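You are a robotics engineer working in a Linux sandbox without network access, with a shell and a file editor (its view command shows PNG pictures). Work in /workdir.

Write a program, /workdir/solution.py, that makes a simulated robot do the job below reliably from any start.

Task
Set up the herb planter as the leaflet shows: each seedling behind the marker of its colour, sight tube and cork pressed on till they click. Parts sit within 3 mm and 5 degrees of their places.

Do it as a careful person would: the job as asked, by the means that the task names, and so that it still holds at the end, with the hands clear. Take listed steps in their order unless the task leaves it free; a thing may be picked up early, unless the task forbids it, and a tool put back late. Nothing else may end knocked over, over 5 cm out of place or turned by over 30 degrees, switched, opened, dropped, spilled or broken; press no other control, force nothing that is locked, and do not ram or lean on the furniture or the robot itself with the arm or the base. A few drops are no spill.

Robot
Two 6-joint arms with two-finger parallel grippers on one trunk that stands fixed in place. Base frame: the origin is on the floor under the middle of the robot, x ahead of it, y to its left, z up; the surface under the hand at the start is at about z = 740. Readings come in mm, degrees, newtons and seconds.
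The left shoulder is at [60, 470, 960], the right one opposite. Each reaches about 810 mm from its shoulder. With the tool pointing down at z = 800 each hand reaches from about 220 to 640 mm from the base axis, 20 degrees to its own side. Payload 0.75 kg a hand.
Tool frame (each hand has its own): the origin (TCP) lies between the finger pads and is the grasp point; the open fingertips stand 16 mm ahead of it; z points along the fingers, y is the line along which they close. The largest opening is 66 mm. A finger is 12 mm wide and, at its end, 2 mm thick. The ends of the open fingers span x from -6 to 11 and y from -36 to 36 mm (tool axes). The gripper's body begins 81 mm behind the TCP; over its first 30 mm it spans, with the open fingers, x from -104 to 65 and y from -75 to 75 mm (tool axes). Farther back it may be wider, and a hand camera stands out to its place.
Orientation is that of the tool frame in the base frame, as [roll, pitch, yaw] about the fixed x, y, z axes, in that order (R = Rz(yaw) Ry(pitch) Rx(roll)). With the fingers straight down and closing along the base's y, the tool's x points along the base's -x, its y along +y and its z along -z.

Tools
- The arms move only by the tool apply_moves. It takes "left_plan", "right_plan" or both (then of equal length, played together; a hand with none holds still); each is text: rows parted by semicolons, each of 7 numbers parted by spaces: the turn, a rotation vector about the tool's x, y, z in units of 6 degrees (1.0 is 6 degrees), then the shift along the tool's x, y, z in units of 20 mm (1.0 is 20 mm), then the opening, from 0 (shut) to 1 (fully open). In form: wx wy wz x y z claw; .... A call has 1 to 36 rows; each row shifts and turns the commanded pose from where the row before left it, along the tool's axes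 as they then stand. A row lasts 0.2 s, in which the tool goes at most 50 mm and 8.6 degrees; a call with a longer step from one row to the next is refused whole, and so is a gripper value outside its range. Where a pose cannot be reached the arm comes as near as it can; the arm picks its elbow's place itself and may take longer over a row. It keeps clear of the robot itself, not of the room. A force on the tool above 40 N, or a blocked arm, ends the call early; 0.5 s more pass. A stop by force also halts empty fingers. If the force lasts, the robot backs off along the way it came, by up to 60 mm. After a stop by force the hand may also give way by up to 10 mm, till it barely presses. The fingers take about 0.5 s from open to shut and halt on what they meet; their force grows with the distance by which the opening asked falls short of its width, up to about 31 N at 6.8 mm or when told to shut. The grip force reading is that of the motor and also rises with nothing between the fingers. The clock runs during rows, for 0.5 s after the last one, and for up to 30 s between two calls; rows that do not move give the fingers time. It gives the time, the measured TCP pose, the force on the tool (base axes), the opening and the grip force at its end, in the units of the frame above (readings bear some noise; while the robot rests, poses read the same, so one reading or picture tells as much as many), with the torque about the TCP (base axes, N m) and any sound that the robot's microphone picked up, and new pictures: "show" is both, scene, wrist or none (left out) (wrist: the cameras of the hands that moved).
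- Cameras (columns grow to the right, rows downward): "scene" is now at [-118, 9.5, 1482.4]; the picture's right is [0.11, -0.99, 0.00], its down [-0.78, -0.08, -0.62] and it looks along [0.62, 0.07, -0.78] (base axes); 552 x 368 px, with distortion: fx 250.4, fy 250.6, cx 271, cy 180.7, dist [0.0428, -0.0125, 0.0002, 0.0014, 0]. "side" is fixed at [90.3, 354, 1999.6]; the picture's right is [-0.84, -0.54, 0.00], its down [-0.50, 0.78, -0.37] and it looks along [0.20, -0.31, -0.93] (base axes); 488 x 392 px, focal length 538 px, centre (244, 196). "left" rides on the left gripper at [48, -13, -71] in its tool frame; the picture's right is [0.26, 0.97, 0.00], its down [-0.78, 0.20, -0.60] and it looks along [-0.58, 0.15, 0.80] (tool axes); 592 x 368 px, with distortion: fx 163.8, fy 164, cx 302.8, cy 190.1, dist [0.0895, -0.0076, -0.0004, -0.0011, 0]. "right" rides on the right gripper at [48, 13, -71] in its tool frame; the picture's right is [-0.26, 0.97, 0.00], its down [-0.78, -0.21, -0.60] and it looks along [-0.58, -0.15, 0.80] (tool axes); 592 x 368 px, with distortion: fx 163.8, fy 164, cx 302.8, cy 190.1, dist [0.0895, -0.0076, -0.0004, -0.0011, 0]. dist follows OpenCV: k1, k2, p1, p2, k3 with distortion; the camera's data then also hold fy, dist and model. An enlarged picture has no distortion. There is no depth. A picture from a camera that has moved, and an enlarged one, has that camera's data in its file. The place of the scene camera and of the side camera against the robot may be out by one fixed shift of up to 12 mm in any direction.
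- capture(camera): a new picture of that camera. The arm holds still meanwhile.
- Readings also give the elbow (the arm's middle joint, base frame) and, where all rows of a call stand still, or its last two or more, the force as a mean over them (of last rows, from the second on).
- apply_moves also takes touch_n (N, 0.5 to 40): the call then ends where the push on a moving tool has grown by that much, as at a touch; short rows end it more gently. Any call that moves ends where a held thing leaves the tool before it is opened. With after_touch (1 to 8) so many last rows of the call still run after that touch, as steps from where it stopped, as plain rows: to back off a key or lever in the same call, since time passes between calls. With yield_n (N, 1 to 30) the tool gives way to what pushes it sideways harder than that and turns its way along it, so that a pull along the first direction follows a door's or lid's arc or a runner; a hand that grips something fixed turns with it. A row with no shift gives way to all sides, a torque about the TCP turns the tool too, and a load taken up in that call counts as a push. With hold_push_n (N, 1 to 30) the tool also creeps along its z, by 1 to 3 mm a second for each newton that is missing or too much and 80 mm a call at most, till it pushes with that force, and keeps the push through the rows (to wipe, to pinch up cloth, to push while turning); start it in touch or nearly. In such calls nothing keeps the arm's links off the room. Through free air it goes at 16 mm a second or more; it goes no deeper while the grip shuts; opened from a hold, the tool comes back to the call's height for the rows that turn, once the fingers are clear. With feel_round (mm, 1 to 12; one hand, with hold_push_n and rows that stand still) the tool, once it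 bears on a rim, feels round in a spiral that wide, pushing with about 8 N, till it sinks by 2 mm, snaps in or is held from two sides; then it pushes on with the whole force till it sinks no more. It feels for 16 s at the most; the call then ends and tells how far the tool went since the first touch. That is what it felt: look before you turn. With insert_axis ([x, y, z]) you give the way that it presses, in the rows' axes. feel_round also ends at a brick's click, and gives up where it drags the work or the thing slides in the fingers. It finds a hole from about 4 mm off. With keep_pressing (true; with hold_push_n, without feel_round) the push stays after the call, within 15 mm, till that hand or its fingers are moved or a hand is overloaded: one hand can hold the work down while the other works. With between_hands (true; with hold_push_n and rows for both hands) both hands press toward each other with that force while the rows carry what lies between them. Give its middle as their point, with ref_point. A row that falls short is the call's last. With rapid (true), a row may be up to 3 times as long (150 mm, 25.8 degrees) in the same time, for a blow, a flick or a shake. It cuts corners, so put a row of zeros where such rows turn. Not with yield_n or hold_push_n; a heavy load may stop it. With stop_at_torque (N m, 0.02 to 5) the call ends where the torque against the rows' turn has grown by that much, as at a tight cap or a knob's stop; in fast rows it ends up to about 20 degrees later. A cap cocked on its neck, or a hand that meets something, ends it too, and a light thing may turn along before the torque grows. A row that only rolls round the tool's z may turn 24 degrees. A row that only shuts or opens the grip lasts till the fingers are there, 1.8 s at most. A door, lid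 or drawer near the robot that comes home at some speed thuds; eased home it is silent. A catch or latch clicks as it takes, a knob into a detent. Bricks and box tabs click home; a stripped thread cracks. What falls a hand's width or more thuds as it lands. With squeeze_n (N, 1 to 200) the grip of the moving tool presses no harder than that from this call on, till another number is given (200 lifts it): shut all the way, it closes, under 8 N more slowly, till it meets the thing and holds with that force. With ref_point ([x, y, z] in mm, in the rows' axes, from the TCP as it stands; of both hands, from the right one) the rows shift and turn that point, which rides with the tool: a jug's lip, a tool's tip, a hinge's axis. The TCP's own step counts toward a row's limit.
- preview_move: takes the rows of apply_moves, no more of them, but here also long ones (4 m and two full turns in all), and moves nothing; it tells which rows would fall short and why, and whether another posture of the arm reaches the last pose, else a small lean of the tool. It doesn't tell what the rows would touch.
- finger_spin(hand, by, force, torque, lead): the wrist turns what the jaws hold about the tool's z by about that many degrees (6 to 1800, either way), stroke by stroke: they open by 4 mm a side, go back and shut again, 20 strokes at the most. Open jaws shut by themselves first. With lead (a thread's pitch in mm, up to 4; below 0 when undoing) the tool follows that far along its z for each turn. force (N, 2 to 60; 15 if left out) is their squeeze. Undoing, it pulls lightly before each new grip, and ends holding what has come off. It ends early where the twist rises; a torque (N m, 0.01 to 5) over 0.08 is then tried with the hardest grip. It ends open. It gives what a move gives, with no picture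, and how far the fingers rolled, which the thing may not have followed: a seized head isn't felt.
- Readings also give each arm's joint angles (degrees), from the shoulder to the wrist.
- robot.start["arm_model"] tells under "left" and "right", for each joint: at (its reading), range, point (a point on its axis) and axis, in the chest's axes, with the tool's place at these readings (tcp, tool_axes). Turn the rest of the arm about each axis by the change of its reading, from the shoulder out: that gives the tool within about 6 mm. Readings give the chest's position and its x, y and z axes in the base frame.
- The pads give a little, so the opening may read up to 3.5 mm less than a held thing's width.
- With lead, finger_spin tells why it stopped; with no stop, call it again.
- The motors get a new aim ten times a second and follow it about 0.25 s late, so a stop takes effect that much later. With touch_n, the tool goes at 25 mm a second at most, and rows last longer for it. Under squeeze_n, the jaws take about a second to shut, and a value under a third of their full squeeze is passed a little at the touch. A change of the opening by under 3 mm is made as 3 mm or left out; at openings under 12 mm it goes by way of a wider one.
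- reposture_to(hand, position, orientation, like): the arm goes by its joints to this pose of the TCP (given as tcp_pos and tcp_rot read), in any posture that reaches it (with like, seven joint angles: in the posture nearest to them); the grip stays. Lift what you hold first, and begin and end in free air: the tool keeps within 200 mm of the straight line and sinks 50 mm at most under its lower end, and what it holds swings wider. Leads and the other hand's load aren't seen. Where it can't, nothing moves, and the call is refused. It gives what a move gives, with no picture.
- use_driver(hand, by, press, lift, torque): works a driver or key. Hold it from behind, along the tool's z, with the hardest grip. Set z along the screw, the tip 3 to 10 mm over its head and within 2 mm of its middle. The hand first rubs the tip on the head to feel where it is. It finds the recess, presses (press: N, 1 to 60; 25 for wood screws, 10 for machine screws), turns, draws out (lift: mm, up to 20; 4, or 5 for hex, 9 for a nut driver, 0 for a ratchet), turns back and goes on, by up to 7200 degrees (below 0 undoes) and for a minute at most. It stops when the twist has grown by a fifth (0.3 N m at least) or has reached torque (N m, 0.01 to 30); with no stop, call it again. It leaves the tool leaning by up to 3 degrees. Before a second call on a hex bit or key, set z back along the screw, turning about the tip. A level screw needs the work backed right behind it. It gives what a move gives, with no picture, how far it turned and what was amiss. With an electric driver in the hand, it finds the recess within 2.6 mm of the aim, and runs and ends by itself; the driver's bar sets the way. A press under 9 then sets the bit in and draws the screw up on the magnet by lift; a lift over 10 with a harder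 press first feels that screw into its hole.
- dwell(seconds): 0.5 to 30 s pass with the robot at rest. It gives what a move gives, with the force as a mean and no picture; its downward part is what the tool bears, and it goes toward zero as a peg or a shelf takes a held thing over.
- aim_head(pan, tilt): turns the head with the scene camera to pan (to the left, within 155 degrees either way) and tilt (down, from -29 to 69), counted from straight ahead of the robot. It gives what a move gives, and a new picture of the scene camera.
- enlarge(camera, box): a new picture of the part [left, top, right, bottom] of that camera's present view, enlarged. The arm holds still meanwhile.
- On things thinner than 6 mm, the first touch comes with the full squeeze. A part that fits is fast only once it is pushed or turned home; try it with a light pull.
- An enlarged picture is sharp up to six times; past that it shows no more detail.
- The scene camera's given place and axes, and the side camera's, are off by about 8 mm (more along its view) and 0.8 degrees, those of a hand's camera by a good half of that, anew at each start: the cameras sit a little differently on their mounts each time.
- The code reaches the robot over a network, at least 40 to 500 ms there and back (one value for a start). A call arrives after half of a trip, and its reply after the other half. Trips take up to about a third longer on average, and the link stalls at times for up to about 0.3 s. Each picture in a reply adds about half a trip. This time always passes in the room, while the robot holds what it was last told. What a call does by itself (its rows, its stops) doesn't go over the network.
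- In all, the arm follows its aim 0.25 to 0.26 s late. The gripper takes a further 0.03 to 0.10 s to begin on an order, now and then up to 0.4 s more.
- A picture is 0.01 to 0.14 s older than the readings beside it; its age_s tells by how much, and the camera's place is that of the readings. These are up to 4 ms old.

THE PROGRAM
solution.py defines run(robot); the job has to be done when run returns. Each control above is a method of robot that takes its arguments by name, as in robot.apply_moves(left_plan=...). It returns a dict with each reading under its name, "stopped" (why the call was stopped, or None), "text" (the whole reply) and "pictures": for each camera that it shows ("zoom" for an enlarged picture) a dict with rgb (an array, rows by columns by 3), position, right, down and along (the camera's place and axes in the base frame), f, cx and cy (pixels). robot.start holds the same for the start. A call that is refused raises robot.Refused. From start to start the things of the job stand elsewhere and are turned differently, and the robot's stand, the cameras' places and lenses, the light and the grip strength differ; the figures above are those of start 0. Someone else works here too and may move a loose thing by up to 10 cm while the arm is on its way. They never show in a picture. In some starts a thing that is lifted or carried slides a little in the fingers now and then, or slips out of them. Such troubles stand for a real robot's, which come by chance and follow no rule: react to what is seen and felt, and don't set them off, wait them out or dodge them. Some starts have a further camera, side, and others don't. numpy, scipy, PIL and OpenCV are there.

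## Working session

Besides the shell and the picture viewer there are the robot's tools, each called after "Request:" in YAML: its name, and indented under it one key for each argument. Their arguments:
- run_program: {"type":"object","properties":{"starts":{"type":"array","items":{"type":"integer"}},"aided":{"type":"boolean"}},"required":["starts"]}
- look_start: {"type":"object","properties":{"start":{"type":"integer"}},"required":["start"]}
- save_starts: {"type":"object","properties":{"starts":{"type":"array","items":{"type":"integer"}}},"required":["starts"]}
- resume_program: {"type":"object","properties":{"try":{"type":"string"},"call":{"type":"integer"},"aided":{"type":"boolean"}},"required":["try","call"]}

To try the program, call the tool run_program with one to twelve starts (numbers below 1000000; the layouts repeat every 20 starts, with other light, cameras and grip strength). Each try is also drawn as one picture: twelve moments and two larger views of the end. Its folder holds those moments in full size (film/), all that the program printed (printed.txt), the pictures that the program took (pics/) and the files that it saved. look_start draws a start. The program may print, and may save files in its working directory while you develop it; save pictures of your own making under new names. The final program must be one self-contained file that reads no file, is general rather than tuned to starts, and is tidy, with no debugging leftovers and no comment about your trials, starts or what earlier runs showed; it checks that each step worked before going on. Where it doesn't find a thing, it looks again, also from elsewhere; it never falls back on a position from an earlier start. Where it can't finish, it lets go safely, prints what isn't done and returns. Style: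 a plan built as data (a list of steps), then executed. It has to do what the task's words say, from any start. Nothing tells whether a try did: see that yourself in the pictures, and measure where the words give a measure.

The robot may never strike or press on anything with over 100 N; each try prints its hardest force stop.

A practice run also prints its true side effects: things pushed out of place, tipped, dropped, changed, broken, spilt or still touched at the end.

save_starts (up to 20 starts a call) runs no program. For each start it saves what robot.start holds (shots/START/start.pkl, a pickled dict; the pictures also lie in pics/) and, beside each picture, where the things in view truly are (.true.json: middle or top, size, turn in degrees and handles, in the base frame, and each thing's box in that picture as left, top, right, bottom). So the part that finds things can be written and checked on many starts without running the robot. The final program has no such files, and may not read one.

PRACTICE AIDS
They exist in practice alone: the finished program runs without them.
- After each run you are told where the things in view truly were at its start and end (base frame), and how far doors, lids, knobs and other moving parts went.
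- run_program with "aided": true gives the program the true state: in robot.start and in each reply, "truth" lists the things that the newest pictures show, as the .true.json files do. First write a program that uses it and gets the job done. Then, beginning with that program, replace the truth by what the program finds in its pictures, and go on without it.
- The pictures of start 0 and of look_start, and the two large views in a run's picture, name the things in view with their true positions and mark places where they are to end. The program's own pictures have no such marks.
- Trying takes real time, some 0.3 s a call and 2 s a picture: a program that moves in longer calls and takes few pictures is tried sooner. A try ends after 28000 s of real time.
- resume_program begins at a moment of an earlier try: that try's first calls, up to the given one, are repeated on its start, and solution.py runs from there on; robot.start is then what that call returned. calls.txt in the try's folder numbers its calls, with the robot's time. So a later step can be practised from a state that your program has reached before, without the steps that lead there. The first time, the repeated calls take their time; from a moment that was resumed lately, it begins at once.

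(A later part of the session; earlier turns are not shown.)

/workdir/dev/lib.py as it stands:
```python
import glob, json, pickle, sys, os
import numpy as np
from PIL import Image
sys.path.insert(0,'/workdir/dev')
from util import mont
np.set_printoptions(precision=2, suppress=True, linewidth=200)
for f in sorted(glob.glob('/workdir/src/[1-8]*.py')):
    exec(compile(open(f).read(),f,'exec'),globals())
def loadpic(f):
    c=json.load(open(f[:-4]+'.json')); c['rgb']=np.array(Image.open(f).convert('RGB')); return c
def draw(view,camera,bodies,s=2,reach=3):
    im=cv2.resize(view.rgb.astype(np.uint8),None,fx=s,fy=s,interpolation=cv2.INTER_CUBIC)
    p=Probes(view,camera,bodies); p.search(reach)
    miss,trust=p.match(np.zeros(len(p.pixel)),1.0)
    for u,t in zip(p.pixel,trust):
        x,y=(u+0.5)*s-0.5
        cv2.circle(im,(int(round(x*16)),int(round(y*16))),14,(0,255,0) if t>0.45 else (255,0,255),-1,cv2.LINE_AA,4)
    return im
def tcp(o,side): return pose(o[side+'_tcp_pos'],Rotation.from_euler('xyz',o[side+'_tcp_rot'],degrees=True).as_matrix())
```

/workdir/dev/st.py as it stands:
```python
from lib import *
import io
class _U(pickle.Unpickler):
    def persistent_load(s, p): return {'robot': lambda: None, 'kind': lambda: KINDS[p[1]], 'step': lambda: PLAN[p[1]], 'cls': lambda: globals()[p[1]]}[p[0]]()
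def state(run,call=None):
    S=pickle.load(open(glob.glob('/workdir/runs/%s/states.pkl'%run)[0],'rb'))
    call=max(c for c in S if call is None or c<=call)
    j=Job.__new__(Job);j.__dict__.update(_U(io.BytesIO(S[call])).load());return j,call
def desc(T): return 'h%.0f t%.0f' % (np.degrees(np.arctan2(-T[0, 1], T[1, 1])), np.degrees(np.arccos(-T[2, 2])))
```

```bash
cd /workdir; cat dev/t83.py; cat dev/mk.py; python3 dev/mk.py '039*' | tail -40; python3 dev/mk.py '03[2-8]*' | tail -60
```

```text
from st import *
from st import _U
new=grips_on
def old(kind,hands):
    for g,(hand,(y,w),h,t) in zip(new(kind,hands),product(hands,kind.holds,kind.headings,range(10,kind.tilt+1,5))):
        g.tool[0,3]-=abs(np.radians(h))*w/2; yield g
for run in sys.argv[1:]:
    S=pickle.load(open('/workdir/runs/%s/states.pkl'%run,'rb'))
    for c in sorted(S):
        j=Job.__new__(Job);j.__dict__.update(_U(io.BytesIO(S[c])).load())
        todo=[s for s in PLAN if not j.done(s)]
        if not todo or 'marker' not in todo[0].name or any(h.part for h in j.hands): continue
        st=todo[0]; part=[p for p in j.bench.parts if p.name==st.kind][0]
        if part.pose is None: continue
        out=[]
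        for f in (old,new):
            globals()['grips_on']=f; import lib; lib.grips_on=f
            r=next_carry(j.bench,j.hands,part,st)
            out.append(r and '%s %s -> %s %s L%.0f/%.0f'%(r[0].hand.side,desc(part.pose@r[0].tool),r[2].name,np.round(r[2].at[:2]),norm(r[0].hand.gauge.arm(raised(part.pose@r[0].tool,28))),norm(r[0].hand.gauge.arm(raised(j.bench.seat(r[2])@r[0].tool,28)))))
        print(run,c,st.name,out)
import glob,re,sys
for d in sorted(sum((glob.glob('/workdir/runs/'+a) for a in sys.argv[1:]),[])):
    try: L=open(d+'/dev.txt').read().split('\n')
    except OSError: continue
    for i,l in enumerate(L):
        m=re.match(r'#(\d+) FETCH (\w+) marker .* lean 0 (\w+) h(-?\d+) t(\d+)',l)
        if not m or abs(int(m[4]))<4: continue
        out=[]; n=0
        for q in L[i+1:]:
            if 'FETCH' in q or 'END' in q: break
            if 'shut' in q: out.append('shut '+q.split()[-1])
            if 'PUT' in q: out.append('PUT'+re.sub(r'.*gap','',q))
            if 'line_up' in q: n+=1
            if ' off ' in q: last=re.search(r'\[.*?\]',q)[0]; first=last if not any('off' in o for o in out) else None; out+=['off'+re.sub(' +',' ',first)] if first else []
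            if 'Trouble' in q: out.append(q[9:40])
        print(d[14:],m[1],m[2][:3],m[3][0],'h'+m[4],'t'+m[5],'|',' '.join(out),'n',n,'last',re.sub(' +',' ',last))
039_start326 567 bas l h-11 t50 | shut 34.6 PUT 34.6 h-11 t55 off[ 2. 1.1 31.5 -0.3 0. 0.4] n 2 last [ 0.5 -0.8 0.2 0.3 -0.4 -0.1]
039_start326 603 chi r h15 t50 | shut 33.8 PUT 33.8 h15 t45 off[-2.3 -2.6 26.5 -1.2 4.8 -1.7] n 2 last [-0.1 0.3 0.2 0.3 0.4 -0.5]
039_start326 646 chi l h-11 t50 | shut 35.0 PUT 35.0 h-13 t54 off[ 0.1 4.1 29.6 0.2 -0.1 -0.6] n 2 last [ 0.4 -0.9 -0.1 -0. -0.1 0.4]
039_start330 507 chi r h5 t45 | shut 34.8 PUT 34.8 h6 t49 off[ 5.2 0.9 25.7 -0.2 -3.1 0.6] n 4 last [ 0.5 0.5 -0. -0.1 0.3 0.6]
039_start346 535 bas l h-7 t50 | shut 34.8 PUT 34.8 h-7 t54 off[-3.2 2.8 31.6 -0.7 2.1 0.5] n 2 last [ 1.1 -0.7 0.1 0.6 -1.2 -0.2]
039_start346 580 chi r h14 t50 | shut 33.4 PUT 31.0 h15 t52 off[ 3.6 -1.3 23.9 -1.8 -3.1 -12.4] the chives marker has slipped o no chives marker is in sight no chives marker is in sight n 1 last [ 3.6 -1.3 23.9 -1.8 -3.1 -12.4]
039_start366 624 bas l h-10 t50 | shut 34.6 PUT 34.6 h-11 t54 off[-4.3 -0. 31. -0.3 -0.4 -0.7] n 4 last [ 0.1 -0.5 0.4 -0.1 -0.7 0.8]
039_start366 670 chi r h14 t50 | shut 33.0 the chives marker has slipped o n 1 last [ 0.1 -0.5 0.4 -0.1 -0.7 0.8]
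039_start366 700 chi r h16 t50 | shut 28.8 the grip on the chives marker h n 1 last [ 0.1 -0.5 0.4 -0.1 -0.7 0.8]
039_start366 717 chi r h18 t50 | shut 33.3 PUT 33.0 h16 t48 off[-9.4 -4.7 21.1 -2.3 1.7 -2.4] the chives marker has slipped o n 1 last [-9.4 -4.7 21.1 -2.3 1.7 -2.4]
032_start186 533 bas l h-12 t45 | shut 35.0 PUT 34.6 h-12 t44 off[ 1.9 2.3 28.7 -0.2 -0.9 -0.6] n 2 last [-0.4 -0.3 0.6 0.2 -0.7 0.4]
032_start186 571 chi r h15 t50 | shut 34.3 PUT 34.3 h14 t50 off[-2.7 1.1 26.5 -0.5 2.1 0.3] n 7 last [ 0.2 0.7 -0.1 0.7 0.4 -1.1]
032_start190 497 bas l h-5 t40 | shut 34.9 PUT 34.9 h-6 t39 off[ 0.3 1.3 24.2 -1.6 -2.5 -2.2] n 2 last [ 0.1 0.7 0.3 0.7 -0. -0.1]
032_start190 534 chi r h4 t45 | shut 34.9 PUT 34.9 h6 t49 off[ 4.3 -1.2 25.1 -0.6 -3.1 -0. ] n 2 last [-0.3 0.7 0.1 0. 0.2 0.8]
034_start203 143 bas r h-5 t25 | shut 35.0 PUT 35.0 h0 t26 the basil marker has slipped ou the right camera does not show  the right camera does not show  the right camera does not show  the right camera does not show  the right camera does not show  the right camera does not show  the right camera does not show  the right camera does not show  n 1 last [-0.3 0.7 0.1 0. 0.2 0.8]
034_start206 288 bas l h-12 t45 | shut 34.9 PUT 34.9 h-11 t50 off[10.9 -7.1 41. -0.7 -1.7 -0.6] the left camera does not show t PUT 34.9 h-11 t50 the left camera does not show t PUT 34.9 h-10 t48 the left camera does not show t PUT 34.9 h-10 t49 the left camera does not show t PUT 34.9 h-11 t49 the left camera does not show t PUT 34.9 h-10 t49 the basil marker has slipped ou shut 3.2 n 3 last [-1.9 -4.9 21.7 -1.1 0.3 -0.2]
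036_start241 474 bas r h4 t40 | shut 34.8 PUT 34.8 h4 t43 off[ 4.1 -0.4 27. -0.4 -2. 0.2] n 3 last [ 0.8 -0.3 0.5 0.2 -0.8 0.1]
036_start246 543 bas l h-12 t45 | shut 34.7 PUT 34.7 h-11 t48 off[ 1.8 2.2 30.4 -0.7 -3.1 -1. ] n 3 last [ 1.5 -0.4 0.4 0.1 -0.8 0. ]
036_start246 590 chi r h15 t50 | shut 34.3 PUT 34.3 h14 t47 off[-2.8 -3.9 23. -1.3 4.7 -0. ] n 2 last [ 0.1 0.7 0.1 0.3 -0.2 -1.1]
036_start246 631 chi l h-12 t45 | shut 34.7 PUT 34.7 h-11 t44 off[ 1.7 -0. 27.9 0.1 0.7 0.6] n 3 last [ 0.5 -0.8 0.1 -0.1 -0.6 -0. ]
036_start250 517 bas l h-6 t40 | shut 35.0 PUT 35.0 h-6 t39 off[-0.1 4.9 26.4 -0.3 1.4 0.3] n 3 last [ 0.3 -1. 0.6 0.2 -1.3 -0.5]
036_start250 561 chi r h4 t45 | shut 34.8 PUT 34.8 h5 t45 off[-1. 1.1 24.4 -0.5 2.5 -1.1] n 2 last [ 1. 0.2 0.2 -0.5 -0.4 0.3]
036_start252 513 bas l h-5 t40 | shut 34.9 PUT 35.5 h-7 t39 off[-0.7 0.8 28.3 -0.9 1.5 -0. ] n 2 last [ 0.1 -0.6 0.5 0.4 -0.3 -0.7]
036_start257 475 bas r h4 t40 | shut 34.7 PUT 34.7 h5 t43 off[ 4. -1.3 31.1 -0.2 2.7 -0.7] n 6 last [ 1. -0. 0.2 -0.2 -1.3 0.2]
036_start266 553 bas l h-10 t45 | shut 34.6 PUT 34.6 h-10 t51 off[ 5.3 4. 32.9 -0.7 -2.6 1.5] n 2 last [ 0.5 -0.7 0.7 -0.1 -0.6 0.3]
036_start266 594 chi r h15 t50 | shut 34.2 PUT 34.2 h14 t49 off[ 1.8 -0.1 23.7 -0.8 2.8 0.1] n 5 last [ 0.3 0.3 -0.2 0.8 0.5 -0.8]
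036_start270 524 chi r h4 t45 | shut 34.9 PUT 34.9 h5 t46 off[ 1.7 0.2 22.9 -0.6 0.8 -0.2] n 5 last [ 0.2 0.5 -0. 0. 0.3 -0.2]
```

```bash
cd /workdir; cat src/60_job*
```

```text
# ---------------------------------------------------------------------------------- the job

IN_HAND = np.array([1.5, 0.5, 1.5, 1.0, 3.0, 2.0])
LOOSE = np.array([3, 3, 0, 0, 0, 2.0])
TUMBLED = np.array([0, 0, 1.5, 3, 3, 3])
SEARCHES = ((1, (4, 2)), (1, (8, 4, 2)), (3, (24, 10, 4, 2)))
DITHER = np.array([(0, 0), (0, 0), (1, 0), (-1, 0), (0, 1), (0, -1), (2, 0), (-2, 0), (1, 1),
                   (-1, -1), (1, -1), (-1, 1), (2, 1), (-2, -1), (2, -1), (-2, 1)]) * (0.9, 0.7)
CROSSWISE = ((-40, 50), (-20, -50))
PASSES, TRIES, MOVES = 3, 9, 40


class Job:
    """Carries out the plan, step by step, and checks each step with the cameras."""

    def __init__(self, robot):
        self.robot, self.bench = robot, Bench(robot)
        self.hands = [Hand(robot, side) for side in ('left', 'right')]
        self.doubted = set()

    def park(self, hand):
        if hand.parked:
            return
        if self.bench.board.pose is None:
            hand.move(hand.home, 35)
        else:
            hand.follow(sum(way_to(self.bench, hand, hand.home), []))
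        hand.parked = True

    def travel(self, hand, goal):
        """Takes the hand over the kit to goal, with the other one out of the way."""
        for other in self.hands:
            if other is not hand:
                self.park(other)
        hand.follow(sum(way_to(self.bench, hand, goal), []))

    def survey(self):
        for hand in self.hands:
            self.park(hand)
        self.bench.survey([hand.part for hand in self.hands])

    def calibrate(self, hand):
        """Finds the hand's camera on its mount, and by that camera the hand on the map."""
        trough, side = self.bench.trough, np.sign(hand.chain.shoulder[1])
        shots = [(View(self.robot.start['pictures'][hand.side]),
                  self.robot.start[f'{hand.side}_finger_gap'])]
        for place, heading, opening in (((-170, 220, 170), 10, 20), ((-150, 130, 160), -10, 40),
                                        ((-70, 60, 150), -25, 60)):
            hand.opening = opening
            goal = pose(carry(trough.pose, np.multiply(place, (1, side, 1))),
                        tool_axes(heading * side, 25))
            self.travel(hand, within_reach(hand, goal))
            shots.append((hand.picture(), hand.gap))
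        view = shots[-1][0]
        view.mount, sharpness = find_mount(hand.given_mount, shots)
        places = np.vstack([lattice(raised(trough.pose, rise), (70, 70), 5)
                            for rise in (-24, -12, 0, 12, 24)])
        attitudes = yaws(yaw_of(trough.pose), 12, 3)
        found = scan(view, hand.pose, trough.kind.shape, attitudes, places, 5)
        bodies = [part.body() for part in self.bench.known()] + [finger_masks(hand.gap)]
        fit = max((Fit(trough.pose @ inverse(seen) @ hand.pose, (8, 8, 8, 3, 3, 3), bodies).run(
            [view], (30, 10, 5, 3)) for seen in distinct(found, 3)), key=lambda fit: fit.support)
        if fit.support < FOUND or sharpness < 0.3:
            raise Trouble(f'the {hand.side} camera does not find the kit')
        hand.mount, hand.calibrated = view.mount, True
        hand.gauge.learn(hand.angles, fit.bearer, fit.doubt)

    def look(self, hand, focus=None, spots=(), slack=None):
        """Finds by its camera where the hand, the part in it and the focus part are.

        The picture is enlarged round each of the spots. With slack, the focus part has to show.
        """
        bench, view, best = self.bench, hand.picture(), (-np.inf,)
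        spread = 1.5 * hand.gauge.spread(hand.angles) + (1, 1, 1, 0.3, 0.3, 0.3)
        for width, reaches in SEARCHES:
            bodies = bench.bodies({} if slack is None else {focus: np.multiply(slack, width)})
            needed = {} if slack is None else {focus: bodies[focus]}
            if hand.part:
                bodies[hand.part] = needed[hand.part] = Body(
                    hand.part.kind.shape, hand.hold, IN_HAND * width, True,
                    pivot=carry(inverse(hand.hold), PAD))
            fit = Fit(hand.pose, spread * width, [*bodies.values(), finger_masks(hand.gap)])
            fit.run([view], reaches)
            supports = [fit.support] + [body.support for body in needed.values() if body.seen > 12]
            strain = (fit.way_back() / fit.slacks * width)[
                [0] + [1 + fit.loose.index(body) for body in needed.values()]]
            score = sum(supports) - 0.02 * np.log1p((strain ** 2).sum(axis=1)).sum()
            best = max(best, (score, fit, bodies, needed, min(supports)), key=FIRST)
            if best[-1] > (SURE if reaches[0] < 7 else FOUND):
                break
        _, fit, bodies, needed, _ = best
        fit.run([view] + [enlarged(self.robot, hand.side, view, fit.bearer,
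                                   spot + box_corners([-24] * 3, [24] * 3)) for spot in spots],
                (2, 2))
        for part, body in needed.items():
            if not body.shows():
                raise Trouble(f'the {hand.side} camera does not show the {part.name} where it was')
        if fit.support < SHOWN:
            raise Trouble(f'the {hand.side} camera does not show the kit where it was')
        hand.gauge.learn(hand.angles, fit.bearer, fit.doubt)
        change = hand.pose @ inverse(fit.bearer)
        for part in bench.known(bench.board) if focus else ():
            if bench.stack(part)[0] is bench.stack(focus)[0] and bodies[part].shows():
                frame = bodies[part].pose
                bench.shift(part, pose((*carry(change, frame[:3, 3])[:2], frame[2, 3]),
                                       frame[:3, :3]))
        if hand.part:
            hand.hold = bodies[hand.part].pose
        return bodies

    def arrive(self, hand, goal, *sight):
        """Takes the hand to goal and looks, also whether a loose part is gone from its place."""
        self.travel(hand, goal)
        for part, body in self.look(hand, *sight).items():
            if body.seen > 60 and body.support < 0.15 and not part.step and not body.rides \
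                    and norm(body.before(hand.pose @ hand.mount)[:3, 3]) > 120 \
                    and part not in self.doubted:
                self.doubted.add(part)
                raise Trouble(f'the {part.name} seems to have been moved')

    def peer(self, hand, spot, half, offsets):
        """Enlarged views of the area round a spot, from the hand at each of the offsets over it.

        Returns what the map needs for a search: the views, their bearer, its masks and the area.
        """
        area, views, frames = pose((*spot[:2], self.bench.board.pose[2, 3])), [], []
        hand.opening = hand.WIDEST
        for offset in offsets:
            self.arrive(hand, within_reach(hand, area @ pose((*offset, 160), tool_axes(0, 10))))
            view = enlarged(self.robot, hand.side, hand.picture(), hand.pose,
                            spot + box_corners((-half, -half, 0), (half, half, 0)))
            frames.append(hand.pose)
            view.drift = inverse(frames[0]) @ hand.pose @ view.drift
            views.append(view)
        return views, frames[0], [finger_masks(hand.gap)], (area, (half, half))

    def scout(self, part):
        """Searches with the hands' cameras for a part that the head misses, from where it was."""
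        bench, board, examined = self.bench, self.bench.board.pose, []
        last = (board if part.last is None else part.last)[:3, 3]
        tiles = sorted(lattice(board, (150, 240), (150, 160)), key=lambda tile: norm(tile - last))
        for tile in (np.r_[last[:2], board[2, 3]], *tiles):
            hand = self.hands[int(tile[1] < 0)]
            (view,), *rest = self.peer(hand, tile, 100, [(-40, 0)])
            for spot in bench.clues(part, view, *rest):
                if all(norm(spot - other) > 20 for other in examined):
                    examined.append(spot)
                    part.pose = bench.examine(part, *self.peer(hand, spot, 45, CROSSWISE))
                    if part.pose is not None:
                        return
        raise Trouble(f'no {part.name} is in sight')

    def grasp(self, part, grip):
        """Lowers the open fingers round the part and shuts them."""
        hand, rise = grip.hand, rise_over(part, part.pose @ grip.tool)
        askew = tumbled(part.pose)
        slack = LOOSE + TUMBLED * askew

        def goal():
            return part.pose @ grip.tool

        hand.opening = grip.opening
        self.arrive(hand, raised(goal(), rise + HOVER), part, (), slack)
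        hand.follow(hand.line(hand.angles, raised(goal(), rise), 6))
        hand.move(hand.hover(goal(), PAD, 7), 6)
        self.look(hand, part, [carry(goal(), PAD)], slack / 2)
        for _ in range(4):
            hand.line_up(goal(), PAD)
            hand.sink(PAD, carry(goal(), PAD)[2] + 2 * askew, 3 * askew)
            if norm(carry(hand.pose, PAD) - carry(goal(), PAD)) < 2.5 + 1.5 * askew:
                break
        if askew:
            hand.relax()
        hand.set_fingers(0, squeeze_n=part.kind.squeeze)

    def fetch(self, part, grip):
        """Grips the part and lifts it clear, with a wiggle where it binds in a socket."""
        hand = grip.hand
        self.grasp(part, grip)
        if not max(grip.width - 6, 2) < hand.gap < grip.width + 4:
            hand.set_fingers(grip.opening)
            raise Trouble(f'the grip on the {part.name} has missed')
        hand.part, hand.hold, hand.held_gap = part, inverse(hand.pose) @ part.pose, hand.gap
        hand.heard = ''
        part.lose(part.pose)
        self.look(hand, spots=[carry(hand.pose, PAD)])
        rise = lift_for(self.bench, hand)
        hand.move(raised(part.last, 2) @ inverse(hand.hold), 5, free=False)
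        for yaw in (0, 2, -2, 4, -4):
            goal = raised(part.last @ upright((0, 0, 0), yaw), rise)
            hand.move(goal @ inverse(hand.hold), 5, free=False)
            if (hand.pose @ hand.hold)[2, 3] > goal[2, 3] - 13:
                return
        self.let_go(hand)
        raise Trouble(f'the {part.name} is stuck')

    def dislodge(self, part):
        """Pinches a part that lies awkwardly, lets it down in the open and looks how it lies."""
        grip, frame = way_out(self.bench, self.hands, part)
        hand = grip.hand
        self.grasp(part, grip)
        hand.part, hand.hold, hand.held_gap = part, inverse(grip.tool), min(hand.gap, 5)
        part.lose(part.pose)
        hand.move(raised(hand.pose, LIFT), 5, free=False)
        self.travel(hand, raised(frame @ grip.tool, LIFT))
        hand.move(frame @ grip.tool, 5, free=False)
        self.let_go(hand)
        part.lose(part.pose)
        self.survey()

    def put(self, hand, step, spin):
        """Brings the held part to its place, taps it into each opening, and lets go of it there."""
        part, bench, base = hand.part, self.bench, self.bench.placed(step.base)
        side = np.sign(step.end * inverse(hand.hold)[1, 3])
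        end = pose((0, side * step.end, 0))

        def goal(height, aside=(0, 0), slant=0):
            return bench.seat(step) @ end @ pose((*aside, height), turn([-side * slant, 0, 0])) \
                @ inverse(end) @ spin @ inverse(hand.hold)

        def tip():
            return (hand.hold @ end)[:3, 3]

        def heights():
            ends = carry(hand.pose @ hand.hold, [end[:3, 3], -end[:3, 3]])
            return ends[:, 2] - (bench.seat(step) @ spin)[2, 3]

        def sights():
            return carry(base.pose, step.sights or [step.at + step.clear * UP])

        def look():
            self.look(hand, base, sights())

        def enters(height, depth, slant, aside):
            aside = (spin @ inverse(hand.hold))[:2, :2] @ aside - (0, side * slant / 2)
            hand.move(hand.hover(goal(height, aside, slant), tip(), 6), 5)
            look()
            hand.line_up(goal(height, aside, slant), tip())
            if hand.sink(tip(), bench.seat(step)[2, 3] + height, depth):
                look()
            return heights()[0] < height - depth + 1.5

        def seats(shove):
            aside = (0, side * shove)
            if step.end:
                hand.move(goal(3, aside, step.gates[-1][2]), 4, free=False)
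            hand.move(goal(-2, aside), 4, free=False)
            look()
            if heights().max() > 1.5 + 1.5 * step.clicks:
                hand.push(goal(heights().mean()), hand.hold[:3, 3], 5)
                look()
            return heights().max() < 3.5 + 1.5 * step.clicks

        self.arrive(hand, goal(step.clear + HOVER), base, sights(),
                    None if base is bench.board else STANDING)
        if not (all(any(enters(*gate, aside) for aside in DITHER) for gate in step.gates)
                and any(seats(shove) for shove in (3, 6, 0))):
            raise Trouble(f'the {part.name} does not go into its place')
        self.let_go(hand)
        self.check(hand, part, step, spin)

    def let_go(self, hand):
        part = hand.part
        hand.relax()
        part.pose, hand.part = hand.pose @ hand.hold, None
        hand.set_fingers(hand.gap + SPARE)
        hand.move(raised(hand.pose, rise_over(part, hand.pose)), 5)

    def check(self, hand, part, step, spin):
        """Looks at a part that was let go, and notes the step as done if it sits in its place."""
        seat = self.bench.seat(step)

        def settled():
            off = inverse(seat) @ part.pose @ inverse(spin)
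            return seat @ upright(off[:3, 3] * (1, 1, 0), yaw_of(off)) @ spin

        part.pose = seat @ spin if step.gates else settled()
        self.look(hand, part, [carry(part.pose, part.kind.low * UP)], (2, 2, 1.5, 0.7, 0.7, 1))
        off, part.pose = step_between(seat @ spin, part.pose), settled()
        if off[2] > 2.5 + 3 * step.clicks or step.gates and norm(off[:2]) > 4:
            raise Trouble(f'the {part.name} does not sit in its place')
        part.step, part.clicked = step if step in PLAN else None, 'snap' in hand.heard

    def press(self, part):
        """Presses a part home with the shut fingertips, harder and harder till it clicks."""
        table = stances(self.bench, part, part.pose, touches_on(part.kind, self.hands), HOVER)
        grip = min(table, key=lambda grip: grip.cost + table[grip][0])
        hand, spin = grip.hand, table[grip][1]

        def goal():
            return part.pose @ spin @ grip.tool

        hand.opening, hand.heard = 0, ''
        self.arrive(hand, raised(goal(), 2 * HOVER), part, (), STANDING)
        hand.move(hand.hover(goal(), TIP, 8), 5)
        hand.line_up(goal(), TIP)
        hand.sink(TIP, carry(goal(), TIP)[2] + 1)
        for force in (8, 13, 18, 23, 28, 32):
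            hand.push(goal(), TIP, force)
            part.clicked = 'snap' in hand.heard
            if part.clicked:
                break
        hand.relax()
        hand.move(raised(hand.pose, 2 * HOVER), 5)
        if not part.clicked:
            raise Trouble(f'the {part.name} has not clicked')

    def done(self, step):
        part = self.bench.placed(step.name)
        return part is not None and (part.clicked or not step.clicks)

    def advance(self, step):
        """Makes the next move toward a step: a search, a grip, a carry or a press."""
        held = [hand.part for hand in self.hands if hand.part]
        for hand in self.hands:
            if not hand.calibrated:
                return self.calibrate(hand)
        for part in self.bench.parts:
            if part.pose is None and not held:
                return self.scout(part)
        if self.bench.placed(step.name):
            return self.press(self.bench.placed(step.name))
        seat = self.bench.seat(step)[:3, 3]
        free = [part for part in self.bench.known() if part.name == step.kind and not part.step]
        part = held[0] if held else max(free, key=lambda part: (
            norm(part.pose[:3, 3] - seat) < 30 or lean_of(part.pose) > 5, part.pose[1, 3]))
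        route = next_carry(self.bench, self.hands, part, step)
        if not route and held:
            raise Trouble(f'no hand can bring the {part.name} to its place')
        if not route:
            return self.dislodge(part)
        grip, spin, place, last_spin = route
        if held:
            return self.put(grip.hand, place, last_spin)
        part.pose = part.pose @ spin
        return self.fetch(part, grip)

    def recover(self):
        """Opens fingers that have lost their hold, draws the hands up and maps the bench anew."""
        for hand in self.hands:
            if hand.part and not hand.holds:
                hand.part.lose(hand.pose @ hand.hold)
                hand.part = None
            if not hand.part and hand.opening == 0:
                hand.set_fingers(hand.gap + SPARE)
            if hand.calibrated and not hand.parked:
                hand.move(within_reach(hand, raised(hand.pose, LIFT + HOVER)), 5)
        self.survey()

    def put_back(self):
        """Sets a part that is still held down where it was taken from."""
        for hand in self.hands:
            if hand.holds:
                goal = hand.part.last @ inverse(hand.hold)
                self.travel(hand, raised(goal, LIFT + HOVER))
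                hand.move(raised(goal, 5), 5, free=False)
                hand.sink(hand.hold[:3, 3], hand.part.last[2, 3])
                self.let_go(hand)

    @staticmethod
    def succeeds(action, *args):
        """Runs an action. Tells whether it went through, and prints the trouble if not."""
        try:
            action(*args)
        except Exception as trouble:
            print(f'{type(trouble).__name__}: {trouble}')
            return False
        return True

    def carry_out(self, step):
        """Works at a step till it is done, and sets out anew after each trouble."""
        troubles, mapped = 0, self.bench.board.pose is not None
        self.doubted.clear()
        for _ in range(MOVES):
            workable = self.bench.placed(step.base) and not self.done(step)
            if troubles == TRIES or mapped and not workable:
                break
            mapped = self.succeeds(self.advance, step) if mapped else self.succeeds(self.recover)
            troubles += not mapped
        return self.done(step)

    def finish(self):
        """Empties and parks the hands. Returns the steps that a last survey shows to be open."""
        for _ in range(3):
            emptied = self.succeeds(self.put_back)
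            if self.succeeds(self.recover) and emptied:
                break
        return [step for step in PLAN if not self.done(step)]


def run(robot):
    job = Job(robot)
    for _ in range(PASSES):
        for step in PLAN:
            if not job.carry_out(step):
                break
        undone = job.finish()
        if not undone:
            print('The planter is set up.')
            return
    print('Not done:', ', '.join(step.name for step in undone))
```

```bash
cd /workdir/dev; python3 t83.py 036_start246 036_start266 032_start186 039_start326 039_start366 039_start346 2>&1 | cut -c1-260; cat st.py | head -40
```

```text
036_start246 502 basil marker ['right h-2 t35 -> stop [-45. -70.] L545/590', 'right h-2 t35 -> stop [-45. -70.] L545/590']
036_start246 543 basil marker ['left h-12 t45 -> basil marker [-45.  70.] L590/489', 'left h-7 t50 -> basil marker [-45.  70.] L590/486']
036_start246 590 chives marker ['right h15 t50 -> chives marker [-45.   0.] L380/587', 'right h15 t50 -> chives marker [-45.   0.] L383/589']
036_start246 631 chives marker ['left h-12 t45 -> chives marker [-45.   0.] L591/540', 'left h-7 t50 -> chives marker [-45.   0.] L591/539']
036_start246 672 parsley marker ['right h-1 t35 -> parsley marker [-45. -70.] L487/589', 'right h-1 t35 -> parsley marker [-45. -70.] L487/589']
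036_start266 504 basil marker ['right h-1 t35 -> stop [-45. -70.] L545/589', 'right h-1 t35 -> stop [-45. -70.] L545/589']
036_start266 553 basil marker ['left h-10 t45 -> basil marker [-45.  70.] L592/489', 'left h-10 t45 -> basil marker [-45.  70.] L594/492']
036_start266 594 chives marker ['right h15 t50 -> chives marker [-45.   0.] L382/588', 'right h15 t50 -> chives marker [-45.   0.] L385/591']
036_start266 656 parsley marker ['right h-1 t35 -> parsley marker [-45. -70.] L489/589', 'right h-1 t35 -> parsley marker [-45. -70.] L489/589']
032_start186 489 basil marker ['right h-1 t40 -> stop [-45. -70.] L533/580', 'right h-1 t40 -> stop [-45. -70.] L533/580']
032_start186 533 basil marker ['left h-12 t45 -> basil marker [-45.  70.] L588/489', 'left h-7 t50 -> basil marker [-45.  70.] L588/486']
032_start186 571 chives marker ['right h15 t50 -> chives marker [-45.   0.] L379/586', 'right h15 t50 -> chives marker [-45.   0.] L382/589']
032_start186 656 parsley marker ['right h-1 t35 -> parsley marker [-45. -70.] L488/590', 'right h-1 t35 -> parsley marker [-45. -70.] L488/590']
039_start326 486 basil marker ['right h-1 t40 -> stop [-45. -70.] L534/580', 'right h-1 t40 -> stop [-45. -70.] L534/580']
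039_start326 567 basil marker ['left h-11 t45 -> basil marker [-45.  70.] L593/492', 'left h-11 t50 -> basil marker [-45.  70.] L585/482']
039_start326 603 chives marker ['right h15 t50 -> chives marker [-45.   0.] L382/588', 'right h15 t50 -> chives marker [-45.   0.] L386/591']
039_start326 646 chives marker ['left h-11 t50 -> chives marker [-45.   0.] L583/530', 'left h-11 t50 -> chives marker [-45.   0.] L585/532']
039_start326 682 parsley marker ['right h-1 t35 -> parsley marker [-45. -70.] L491/589', 'right h-1 t35 -> parsley marker [-45. -70.] L491/589']
039_start366 583 basil marker ['right h-2 t35 -> stop [-45. -70.] L544/587', 'right h-2 t35 -> stop [-45. -70.] L544/587']
039_start366 624 basil marker ['left h-10 t45 -> basil marker [-45.  70.] L593/491', 'left h-10 t50 -> basil marker [-45.  70.] L585/481']
039_start366 670 chives marker ['right h14 t50 -> chives marker [-45.   0.] L383/589', 'right h14 t50 -> chives marker [-45.   0.] L386/592']
039_start366 700 chives marker ['right h16 t50 -> chives marker [-45.   0.] L379/588', 'right h16 t50 -> chives marker [-45.   0.] L382/591']
039_start366 717 chives marker ['right h18 t50 -> chives marker [-45.   0.] L370/584', 'right h18 t50 -> chives marker [-45.   0.] L373/587']
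039_start366 820 chives marker ['left h-89 t35 -> chives marker [-45.   0.] L474/534', 'left h-89 t35 -> chives marker [-45.   0.] L474/534']
039_start366 916 parsley marker ['right h-3 t40 -> parsley marker [-45. -70.] L476/580', 'right h-3 t40 -> parsley marker [-45. -70.] L476/580']
039_start346 489 basil marker ['right h-2 t40 -> stop [-45. -70.] L534/581', 'right h-2 t40 -> stop [-45. -70.] L534/581']
039_start346 535 basil marker ['left h-12 t45 -> basil marker [-45.  70.] L592/491', 'left h-7 t50 -> basil marker [-45.  70.] L592/488']
039_start346 580 chives marker ['right h14 t50 -> chives marker [-45.   0.] L383/589', 'right h14 t50 -> chives marker [-45.   0.] L386/592']
from lib import *
import io
class _U(pickle.Unpickler):
    def persistent_load(s, p): return {'robot': lambda: None, 'kind': lambda: KINDS[p[1]], 'step': lambda: PLAN[p[1]], 'cls': lambda: globals()[p[1]]}[p[0]]()
def state(run,call=None):
    S=pickle.load(open(glob.glob('/workdir/runs/%s/states.pkl'%run)[0],'rb'))
    call=max(c for c in S if call is None or c<=call)
    j=Job.__new__(Job);j.__dict__.update(_U(io.BytesIO(S[call])).load());return j,call
def desc(T): return 'h%.0f t%.0f' % (np.degrees(np.arctan2(-T[0, 1], T[1, 1])), np.degrees(np.arccos(-T[2, 2])))
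```

```bash
cd /workdir; grep -n "FETCH\|PUT\|Trouble\|END" runs/039_start326/dev.txt | tail -20; grep -n "FETCH\|PUT\|Trouble\|END" runs/036_start246/dev.txt | tail -12;  grep -n "FETCH\|PUT\|Trouble\|END" runs/036_start266/dev.txt | tail -12; cat src/50_hand*
```

```text
162:#300 PUT chives pot  gap 51.3 h-45 t35
175:#320 FETCH pot [406.4  77.1 752. ] lean 0 right h5 t40 t 486.5
182:#337 PUT parsley pot  gap 51.3 h64 t40
198:#363 FETCH parsley seedling [407.   -0.1 752. ] lean 0 right h-5 t40 t 561.3
205:#379 PUT parsley seedling  gap 31.9 h40 t39
218:#402 FETCH basil seedling [406.7 -70.2 752. ] lean 0 left h-55 t30 t 624.6
227:#423 PUT basil seedling  gap 31.9 h-60 t30
243:#448 FETCH chives seedling [ 406.6 -140.7  752. ] lean 0 left h-65 t40 t 700.5
250:#462 PUT chives seedling  gap 31.9 h-20 t39
263:#486 FETCH basil marker [ 630.8 -157.9  752. ] lean 0 right h-1 t40 t 761.6
272:#505 PUT stop (-44.6, -70.0, 28) gap 35.0 h1 t44
304:#567 FETCH basil marker [565.7 -22.5 780. ] lean 0 left h-11 t50 t 887.4
311:#581 PUT basil marker  gap 34.6 h-11 t55
324:#603 FETCH chives marker [ 490.7 -157.6  752. ] lean 0 right h15 t50 t 959.9
331:#622 PUT stop (-44.6, -70.0, 28) gap 33.8 h15 t45
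344:#646 FETCH chives marker [565.8 -22.7 780. ] lean 0 left h-11 t50 t 1039.9
351:#661 PUT chives marker  gap 35.0 h-13 t54
364:#682 FETCH parsley marker [ 560.8 -157.8  752. ] lean 0 right h-1 t35 t 1104.0
371:#699 PUT parsley marker  gap 35.0 h1 t46
421:#770 END real 2335s cpu 385s
253:#481 PUT chives seedling  gap 32.2 h-20 t39
266:#502 FETCH basil marker [ 617.6 -158.9  752. ] lean 0 right h-2 t35 t 873.7
273:#518 PUT stop (-44.6, -70.0, 28) gap 35.0 h0 t45
286:#543 FETCH basil marker [555.8 -22.  780. ] lean 0 left h-12 t45 t 943.1
293:#557 PUT basil marker  gap 34.7 h-11 t48
310:#590 FETCH chives marker [ 477.6 -158.1  752. ] lean 0 right h15 t50 t 1022.6
317:#607 PUT stop (-44.6, -70.0, 28) gap 34.3 h14 t47
330:#631 FETCH chives marker [555.4 -22.2 780. ] lean 0 left h-12 t45 t 1093.5
339:#649 PUT chives marker  gap 34.7 h-11 t44
352:#672 FETCH parsley marker [ 547.6 -158.5  752. ] lean 0 right h-1 t35 t 1166.9
359:#687 PUT parsley marker  gap 35.0 h-0 t47
390:#716 END real 2207s cpu 325s
243:#447 PUT basil seedling  gap 31.7 h-2 t28
256:#467 FETCH chives seedling [ 406.9 -149.6  752. ] lean 0 left h-65 t40 t 791.7
263:#482 PUT chives seedling  gap 32.0 h-19 t39
276:#504 FETCH basil marker [ 631.5 -165.4  752. ] lean 0 right h-1 t35 t 853.1
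285:#524 PUT stop (-44.6, -70.0, 28) gap 34.9 h1 t32
302:#553 FETCH basil marker [565.8 -30.1 780. ] lean 0 left h-10 t45 t 931.2
309:#570 PUT basil marker  gap 34.6 h-10 t51
322:#594 FETCH chives marker [ 491.4 -165.8  752. ] lean 0 right h15 t50 t 1000.7
329:#609 PUT chives marker  gap 34.2 h14 t49
354:#656 FETCH parsley marker [ 561.9 -166.   752. ] lean 0 right h-1 t35 t 1099.2
361:#669 PUT parsley marker  gap 34.9 h2 t46
394:#696 END real 2131s cpu 327s
# ---------------------------------------------------------------------------------- hands

class Gauge:
    """Learns, as a Kalman filter, where the tool truly is for given joint readings.

    The unknowns are an offset of each joint, one of the tool and one of the whole arm.
    """

    def __init__(self, chain):
        self.chain = chain
        self.joints, self.tool, self.base = np.zeros(6), np.eye(4), pose(chain.shoulder)
        self.doubt = np.diag(np.array([3] * 6 + [3, 3, 3, 2, 2, 2, 20, 20, 12, 1, 1, 1.0]) ** 2)

    def _stand(self):
        return self.base @ pose(-self.chain.shoulder)

    def pose(self, angles):
        return self._stand() @ self.chain.links(angles + self.joints)[0] @ self.tool

    def posture(self, goal):
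        return self.chain.posture(inverse(self._stand()) @ goal @ inverse(self.tool)) - self.joints

    def solve(self, goal, angles):
        angles, miss = self.chain.solve(inverse(self._stand()) @ goal @ inverse(self.tool),
                                        angles + self.joints)
        return angles - self.joints, miss

    def arm(self, goal):
        """The line from the shoulder to the wrist with the tool at goal."""
        return carry(goal @ inverse(self.tool), self.chain.wrist) - self.base[:3, 3]

    def _slopes(self, angles):
        tool, slopes = self.chain.slopes(angles + self.joints)
        whole = np.eye(6)
        whole[:3, 3:] = np.radians(np.cross(np.eye(3), tool[:3, 3] - self.chain.shoulder)).T
        return np.hstack([slopes, np.kron(np.eye(2), tool[:3, :3]), whole])

    def spread(self, angles):
        slopes = self._slopes(angles)
        return np.sqrt(np.diag(slopes @ self.doubt @ slopes.T))

    def loosen(self, shift, spin):
        self.doubt[6:12, 6:12] += np.diag([shift ** 2] * 3 + [spin ** 2] * 3)

    def learn(self, angles, seen, doubt):
        slopes, miss = self._slopes(angles), step_between(self.pose(angles), seen)
        gain = self.doubt @ slopes.T @ np.linalg.inv(slopes @ self.doubt @ slopes.T + doubt)
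        step = gain @ miss
        likeliest = nudged(self.pose(angles), slopes @ step)
        self.joints, self.base = self.joints + step[:6], nudged(self.base, step[12:])
        self.tool = self.tool @ inverse(self.pose(angles)) @ likeliest
        self.doubt = self.doubt - gain @ slopes @ self.doubt


class Hand:
    """One arm with its gripper. It is steered by its joints, whose friction is made up for.

    A joint rests at its aim less its sag, give or take its play; strain tells to which side.
    """

    PLAY = np.array([0.14, 0.85, 0.38, 0.1, 0.1, 0.17])
    STIFFNESS = np.radians([43, 265, 227, 10, 45, 10]) * 1000
    SHOULDER = np.eye(6)[1]
    TREMOR = 0.27
    WIDEST = 66.0
    LONGEST = 594.0

    def __init__(self, robot, side):
        self.robot, self.side = robot, side
        self.chain = Chain(robot.start, side)
        self.gauge = Gauge(self.chain)
        self.read(robot.start)
        self.aim, self.opening = self.angles, self.WIDEST
        self.sag, self.sag_doubt = np.zeros(6), 1.0
        self.friction, self.strain = self.PLAY, np.zeros(6)
        self.given_mount = inverse(self.read_pose) @ View(robot.start['pictures'][side]).given
        self.mount = self.given_mount
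        self.home = pose((300, 400 * np.sign(self.chain.shoulder[1]), 1020), tool_axes(0, 0))
        self.part, self.hold, self.held_gap = None, None, 0.0
        self.parked, self.calibrated, self.heard = False, False, ''

    def read(self, reply):
        def value(name):
            return reply[f'{self.side}_{name}']

        self.read_pose = pose(value('tcp_pos'), Rotation.from_euler(
            'xyz', value('tcp_rot'), degrees=True).as_matrix())
        self.angles = self.chain.solve(self.read_pose, np.array(value('joint angles'))[JOINTS])[0]
        self.gap = value('finger_gap')

    def picture(self):
        """A view from the hand's camera. The arm creeps, so its joints are read from that too."""
        view = View(self.robot.capture(camera=self.side)['pictures'][self.side], self.mount)
        self.read_pose = view.given @ inverse(self.given_mount)
        self.angles = self.chain.solve(self.read_pose, self.angles)[0]
        return view

    @property
    def pose(self):
        return self.gauge.pose(self.angles)

    @property
    def holds(self):
        return self.part is not None and self.gap > max(self.held_gap - 4, 1.5)

    @staticmethod
    def shaken(angles):
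        """How far each joint is shaken free of its friction: the wrist and a straight elbow are."""
        return np.array([0, 0, np.clip((80 - angles[2]) / 35, 0, 1), 1, 1, 1])

    def play(self, angles):
        return self.friction * (1 - self.shaken(angles))

    @property
    def mean_angles(self):
        """Where the joints come to rest on average, at the present aim."""
        return self.angles + self.shaken(self.angles) * (self.aim - self.sag - self.angles)

    def command(self, aims, rest=1, **options):
        """Sends the arm through these joint angles, a row each."""
        sent, steps = self.chain.links(self.aim)[0], []
        for angles in aims:
            step = inverse(sent) @ self.chain.links(angles)[0]
            spin, shift = turn_of(step[:3, :3]), step[:3, 3]
            share = 1 / max(1, norm(spin) / 8.4, norm(shift) / 49)
            spin, shift = (share * spin).round(2), (share * shift).round(1)
            sent = sent @ pose(shift, turn(spin))
            steps.append((*spin / 6, *shift / 20))
        rows = '; '.join(' '.join(f'{value:.5f}' for value in (*step, self.opening / self.WIDEST))
                         for step in steps + [np.zeros(6)] * rest)
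        before = self.read_pose
        reply = self.robot.apply_moves(**{f'{self.side}_plan': rows, 'show': 'none'}, **options)
        self.read(reply)
        way = norm(step_between(before, self.read_pose) * (1, 1, 1, 3, 3, 3))
        self.gauge.loosen(0.15 + 0.004 * way, 0.05 + 0.001 * way)
        self.sag_doubt += 0.001 + (0.0015 * way) ** 2
        self.aim = self.angles + self.sag if reply['stopped'] else \
            self.chain.solve(sent, [self.aim, *aims][-1])[0]
        self.heard, self.parked = self.heard + reply['text'], False
        if self.part is not None and not self.holds:
            raise Trouble(f'the {self.part.name} has slipped out of the {self.side} hand')
        if reply['stopped']:
            raise Trouble(reply['stopped'])

    def learn_lag(self, start):
        """Learns the joints' sag and friction from their lag, after a free move from start."""
        lag, play, shaken = self.aim - self.angles, self.play(self.angles), self.shaken(self.angles)
        error = lag - self.strain * play - self.sag
        gain = self.sag_doubt / (self.sag_doubt + self.TREMOR ** 2)
        sliding = (np.abs(self.angles - start) > 0.15) | (error * self.strain > 0)
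        rate = 0.35 * (1 - shaken) * sliding * (np.abs(self.strain) >= 1)
        self.friction = np.clip(self.friction + rate * (1 - gain) * error * self.strain,
                                0.6 * self.PLAY, 1.6 * self.PLAY)
        self.sag = np.clip(self.sag + (shaken * gain + rate * (1 + gain)) * error,
                           lag - 1.3 * play - shaken, lag + 1.3 * play + shaken)
        self.sag_doubt *= 1 - gain

    def follow(self, path, free=True):
        """Moves through a list of joint angles. free tells that it touches nothing at the end."""
        start, aims = self.angles, []
        strain = ((self.aim - start - self.sag) / self.friction).clip(-1.3, 1.3)
        for before, after in zip([start, *path], path):
            strain = np.clip(strain + (after - before) / 0.06, np.minimum(strain, -1),
                             np.maximum(strain, 1))
            if not aims:
                aims.append(before + self.sag + 0.8 * strain * self.play(before))
            aims.append(after + self.sag + strain * self.play(after))
        for first in range(0, len(aims), 34):
            self.command(aims[first:first + 34])
        self.strain = strain.clip(-1, 1)
        if free:
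            self.learn_lag(start)

    def joints_at(self, goal, near):
        angles, miss = self.gauge.solve(goal, near)
        if miss > 1:
            raise Trouble(f'the {self.side} hand cannot reach that far')
        return angles

    def line(self, angles, goal, pace):
        """The joint angles along the straight way from angles to goal, at most pace mm apart."""
        start, path = self.gauge.pose(angles), [angles]
        step = step_between(start, goal)
        for share in np.linspace(0, 1, int(max(norm(step[:3]) / pace, norm(step[3:]) / 5)) + 2)[1:]:
            path.append(self.joints_at(nudged(start, share * step), path[-1]))
        return path[1:]

    def swing(self, angles, goal, pace, bow):
        """The joint angles on a way to goal: each turns evenly, but for a bow toward the robot."""
        end = self.joints_at(goal, self.gauge.posture(goal))
        shares = np.linspace(0, 1, 9)
        frames = [self.gauge.pose(angles + share * (end - angles)) for share in shares]
        steps = np.array([step_between(a, b) for a, b in zip(frames, frames[1:])])
        count = 8 * max(np.linalg.norm(steps[:, :3], axis=1).max() / pace,
                        np.linalg.norm(steps[:, 3:], axis=1).max() / 6)
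        path = []
        for share in np.linspace(0, 1, int(count) + 2)[1:]:
            even = angles + share * (end - angles)
            aside = pose((-bow * np.sin(np.pi * share), 0, 0))
            path.append(self.gauge.solve(aside @ self.gauge.pose(even), even)[0])
        return path

    def move(self, goal, pace=10, free=True):
        self.follow(self.line(self.angles, goal, pace), free)

    def slopes(self, angles, point):
        """How a point that rides with the tool shifts and turns for a degree of each joint."""
        tool, slopes = self.chain.slopes(angles + self.gauge.joints)
        slopes[:3] += np.radians(np.cross(slopes[3:].T, tool[:3, :3] @ point)).T
        return slopes

    def dipped(self, angles, point, height):
        """The angles, with the shoulder alone turned till the riding point is at that height."""
        for _ in range(2):
            rise = height - carry(self.gauge.pose(angles), point)[2]
            angles = angles + np.eye(6)[1] * rise / self.slopes(angles, point)[2, 1]
        return angles

    def hover(self, goal, point, height):
        """The pose that much over goal from which the shoulder alone leads down to it."""
        angles = self.joints_at(goal, self.gauge.posture(goal))
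        return self.gauge.pose(self.dipped(angles, point, carry(goal, point)[2] + height))

    def line_up(self, goal, point):
        """Trims the wrist so that the shoulder alone will lower the riding point to its goal."""
        level, weight = carry(goal, point)[2], 1 / np.array([0.2, 0.2, 0.1, 1, 1, 0.2])
        wrist, trims = np.array([0, 0, 0, 1, 1, 1]), 0
        for _ in range(8):
            start, angles = self.angles, self.dipped(self.mean_angles, point, level)
            miss = step_between(self.gauge.pose(angles) @ pose(point), goal @ pose(point))
            slopes = self.slopes(angles, point) * (wrist + self.SHOULDER)
            change = np.linalg.lstsq(slopes * weight[:, None], miss * weight, 1e-6)[0]
            leans = norm((miss - slopes @ change)[3:5]) > 1.2
            if leans or carry(self.pose, point)[2] < level + 1.5:
                self.move(self.hover(goal, point, 7))
            elif trims > 0 and max(norm(miss[:2]), 2 * abs(miss[5])) < 0.3:
                return
            else:
                eased = self.strain * (1 - self.SHOULDER)
                self.command([self.aim + change * wrist - eased * self.play(start)])
                self.strain, trims = self.strain - eased, trims + 1
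                self.learn_lag(start)

    def sink(self, point, height, depth=0.0):
        """Lowers the riding point by the shoulder, bit by bit, to that depth under height.

        Tells whether it got there. It may meet something at height, and then stops pressing.
        """
        def above():
            return carry(self.pose, point)[2] - height

        angles, aim = self.mean_angles, self.aim.copy()
        target, slack = min(above(), 2 - depth / 4), 8
        for _ in range(10):
            start, target = self.angles, target - min(2.5, above() + depth + 0.5)
            aim[1] = self.dipped(angles, point, height + target)[1] + self.sag[1] + self.friction[1]
            self.ease(aim, self.SHOULDER)
            slack = min(above() - target, 8 if above() > 2 else slack)
            if above() < 0.8 - depth:
                self.learn_lag(start)
                return True
            if above() - target > slack + 4.5:
                break
        return False

    def push(self, goal, point, force):
        """Bears down with the riding point at its goal, by that force as the joints' give tells."""
        angles = self.joints_at(goal, self.angles)
        give = np.degrees(self.slopes(angles, point)[2]) * -force / self.STIFFNESS
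        strain = np.tanh(give / 0.3)
        self.ease(angles + self.sag + give + strain * self.play(angles), strain, 2)

    def relax(self):
        """Takes the strain off the joints, so that the hand stays put when it lets go."""
        self.ease(self.angles + self.sag, np.zeros(6))

    def ease(self, aim, strain, rest=1):
        self.strain = strain
        self.command([self.aim + share * (aim - self.aim) for share in (0.4, 0.7, 1)], rest)

    def set_fingers(self, opening, **options):
        self.opening, self.sag_doubt = min(opening, self.WIDEST), self.sag_doubt + 0.1
        self.command([], 3, **options)
```

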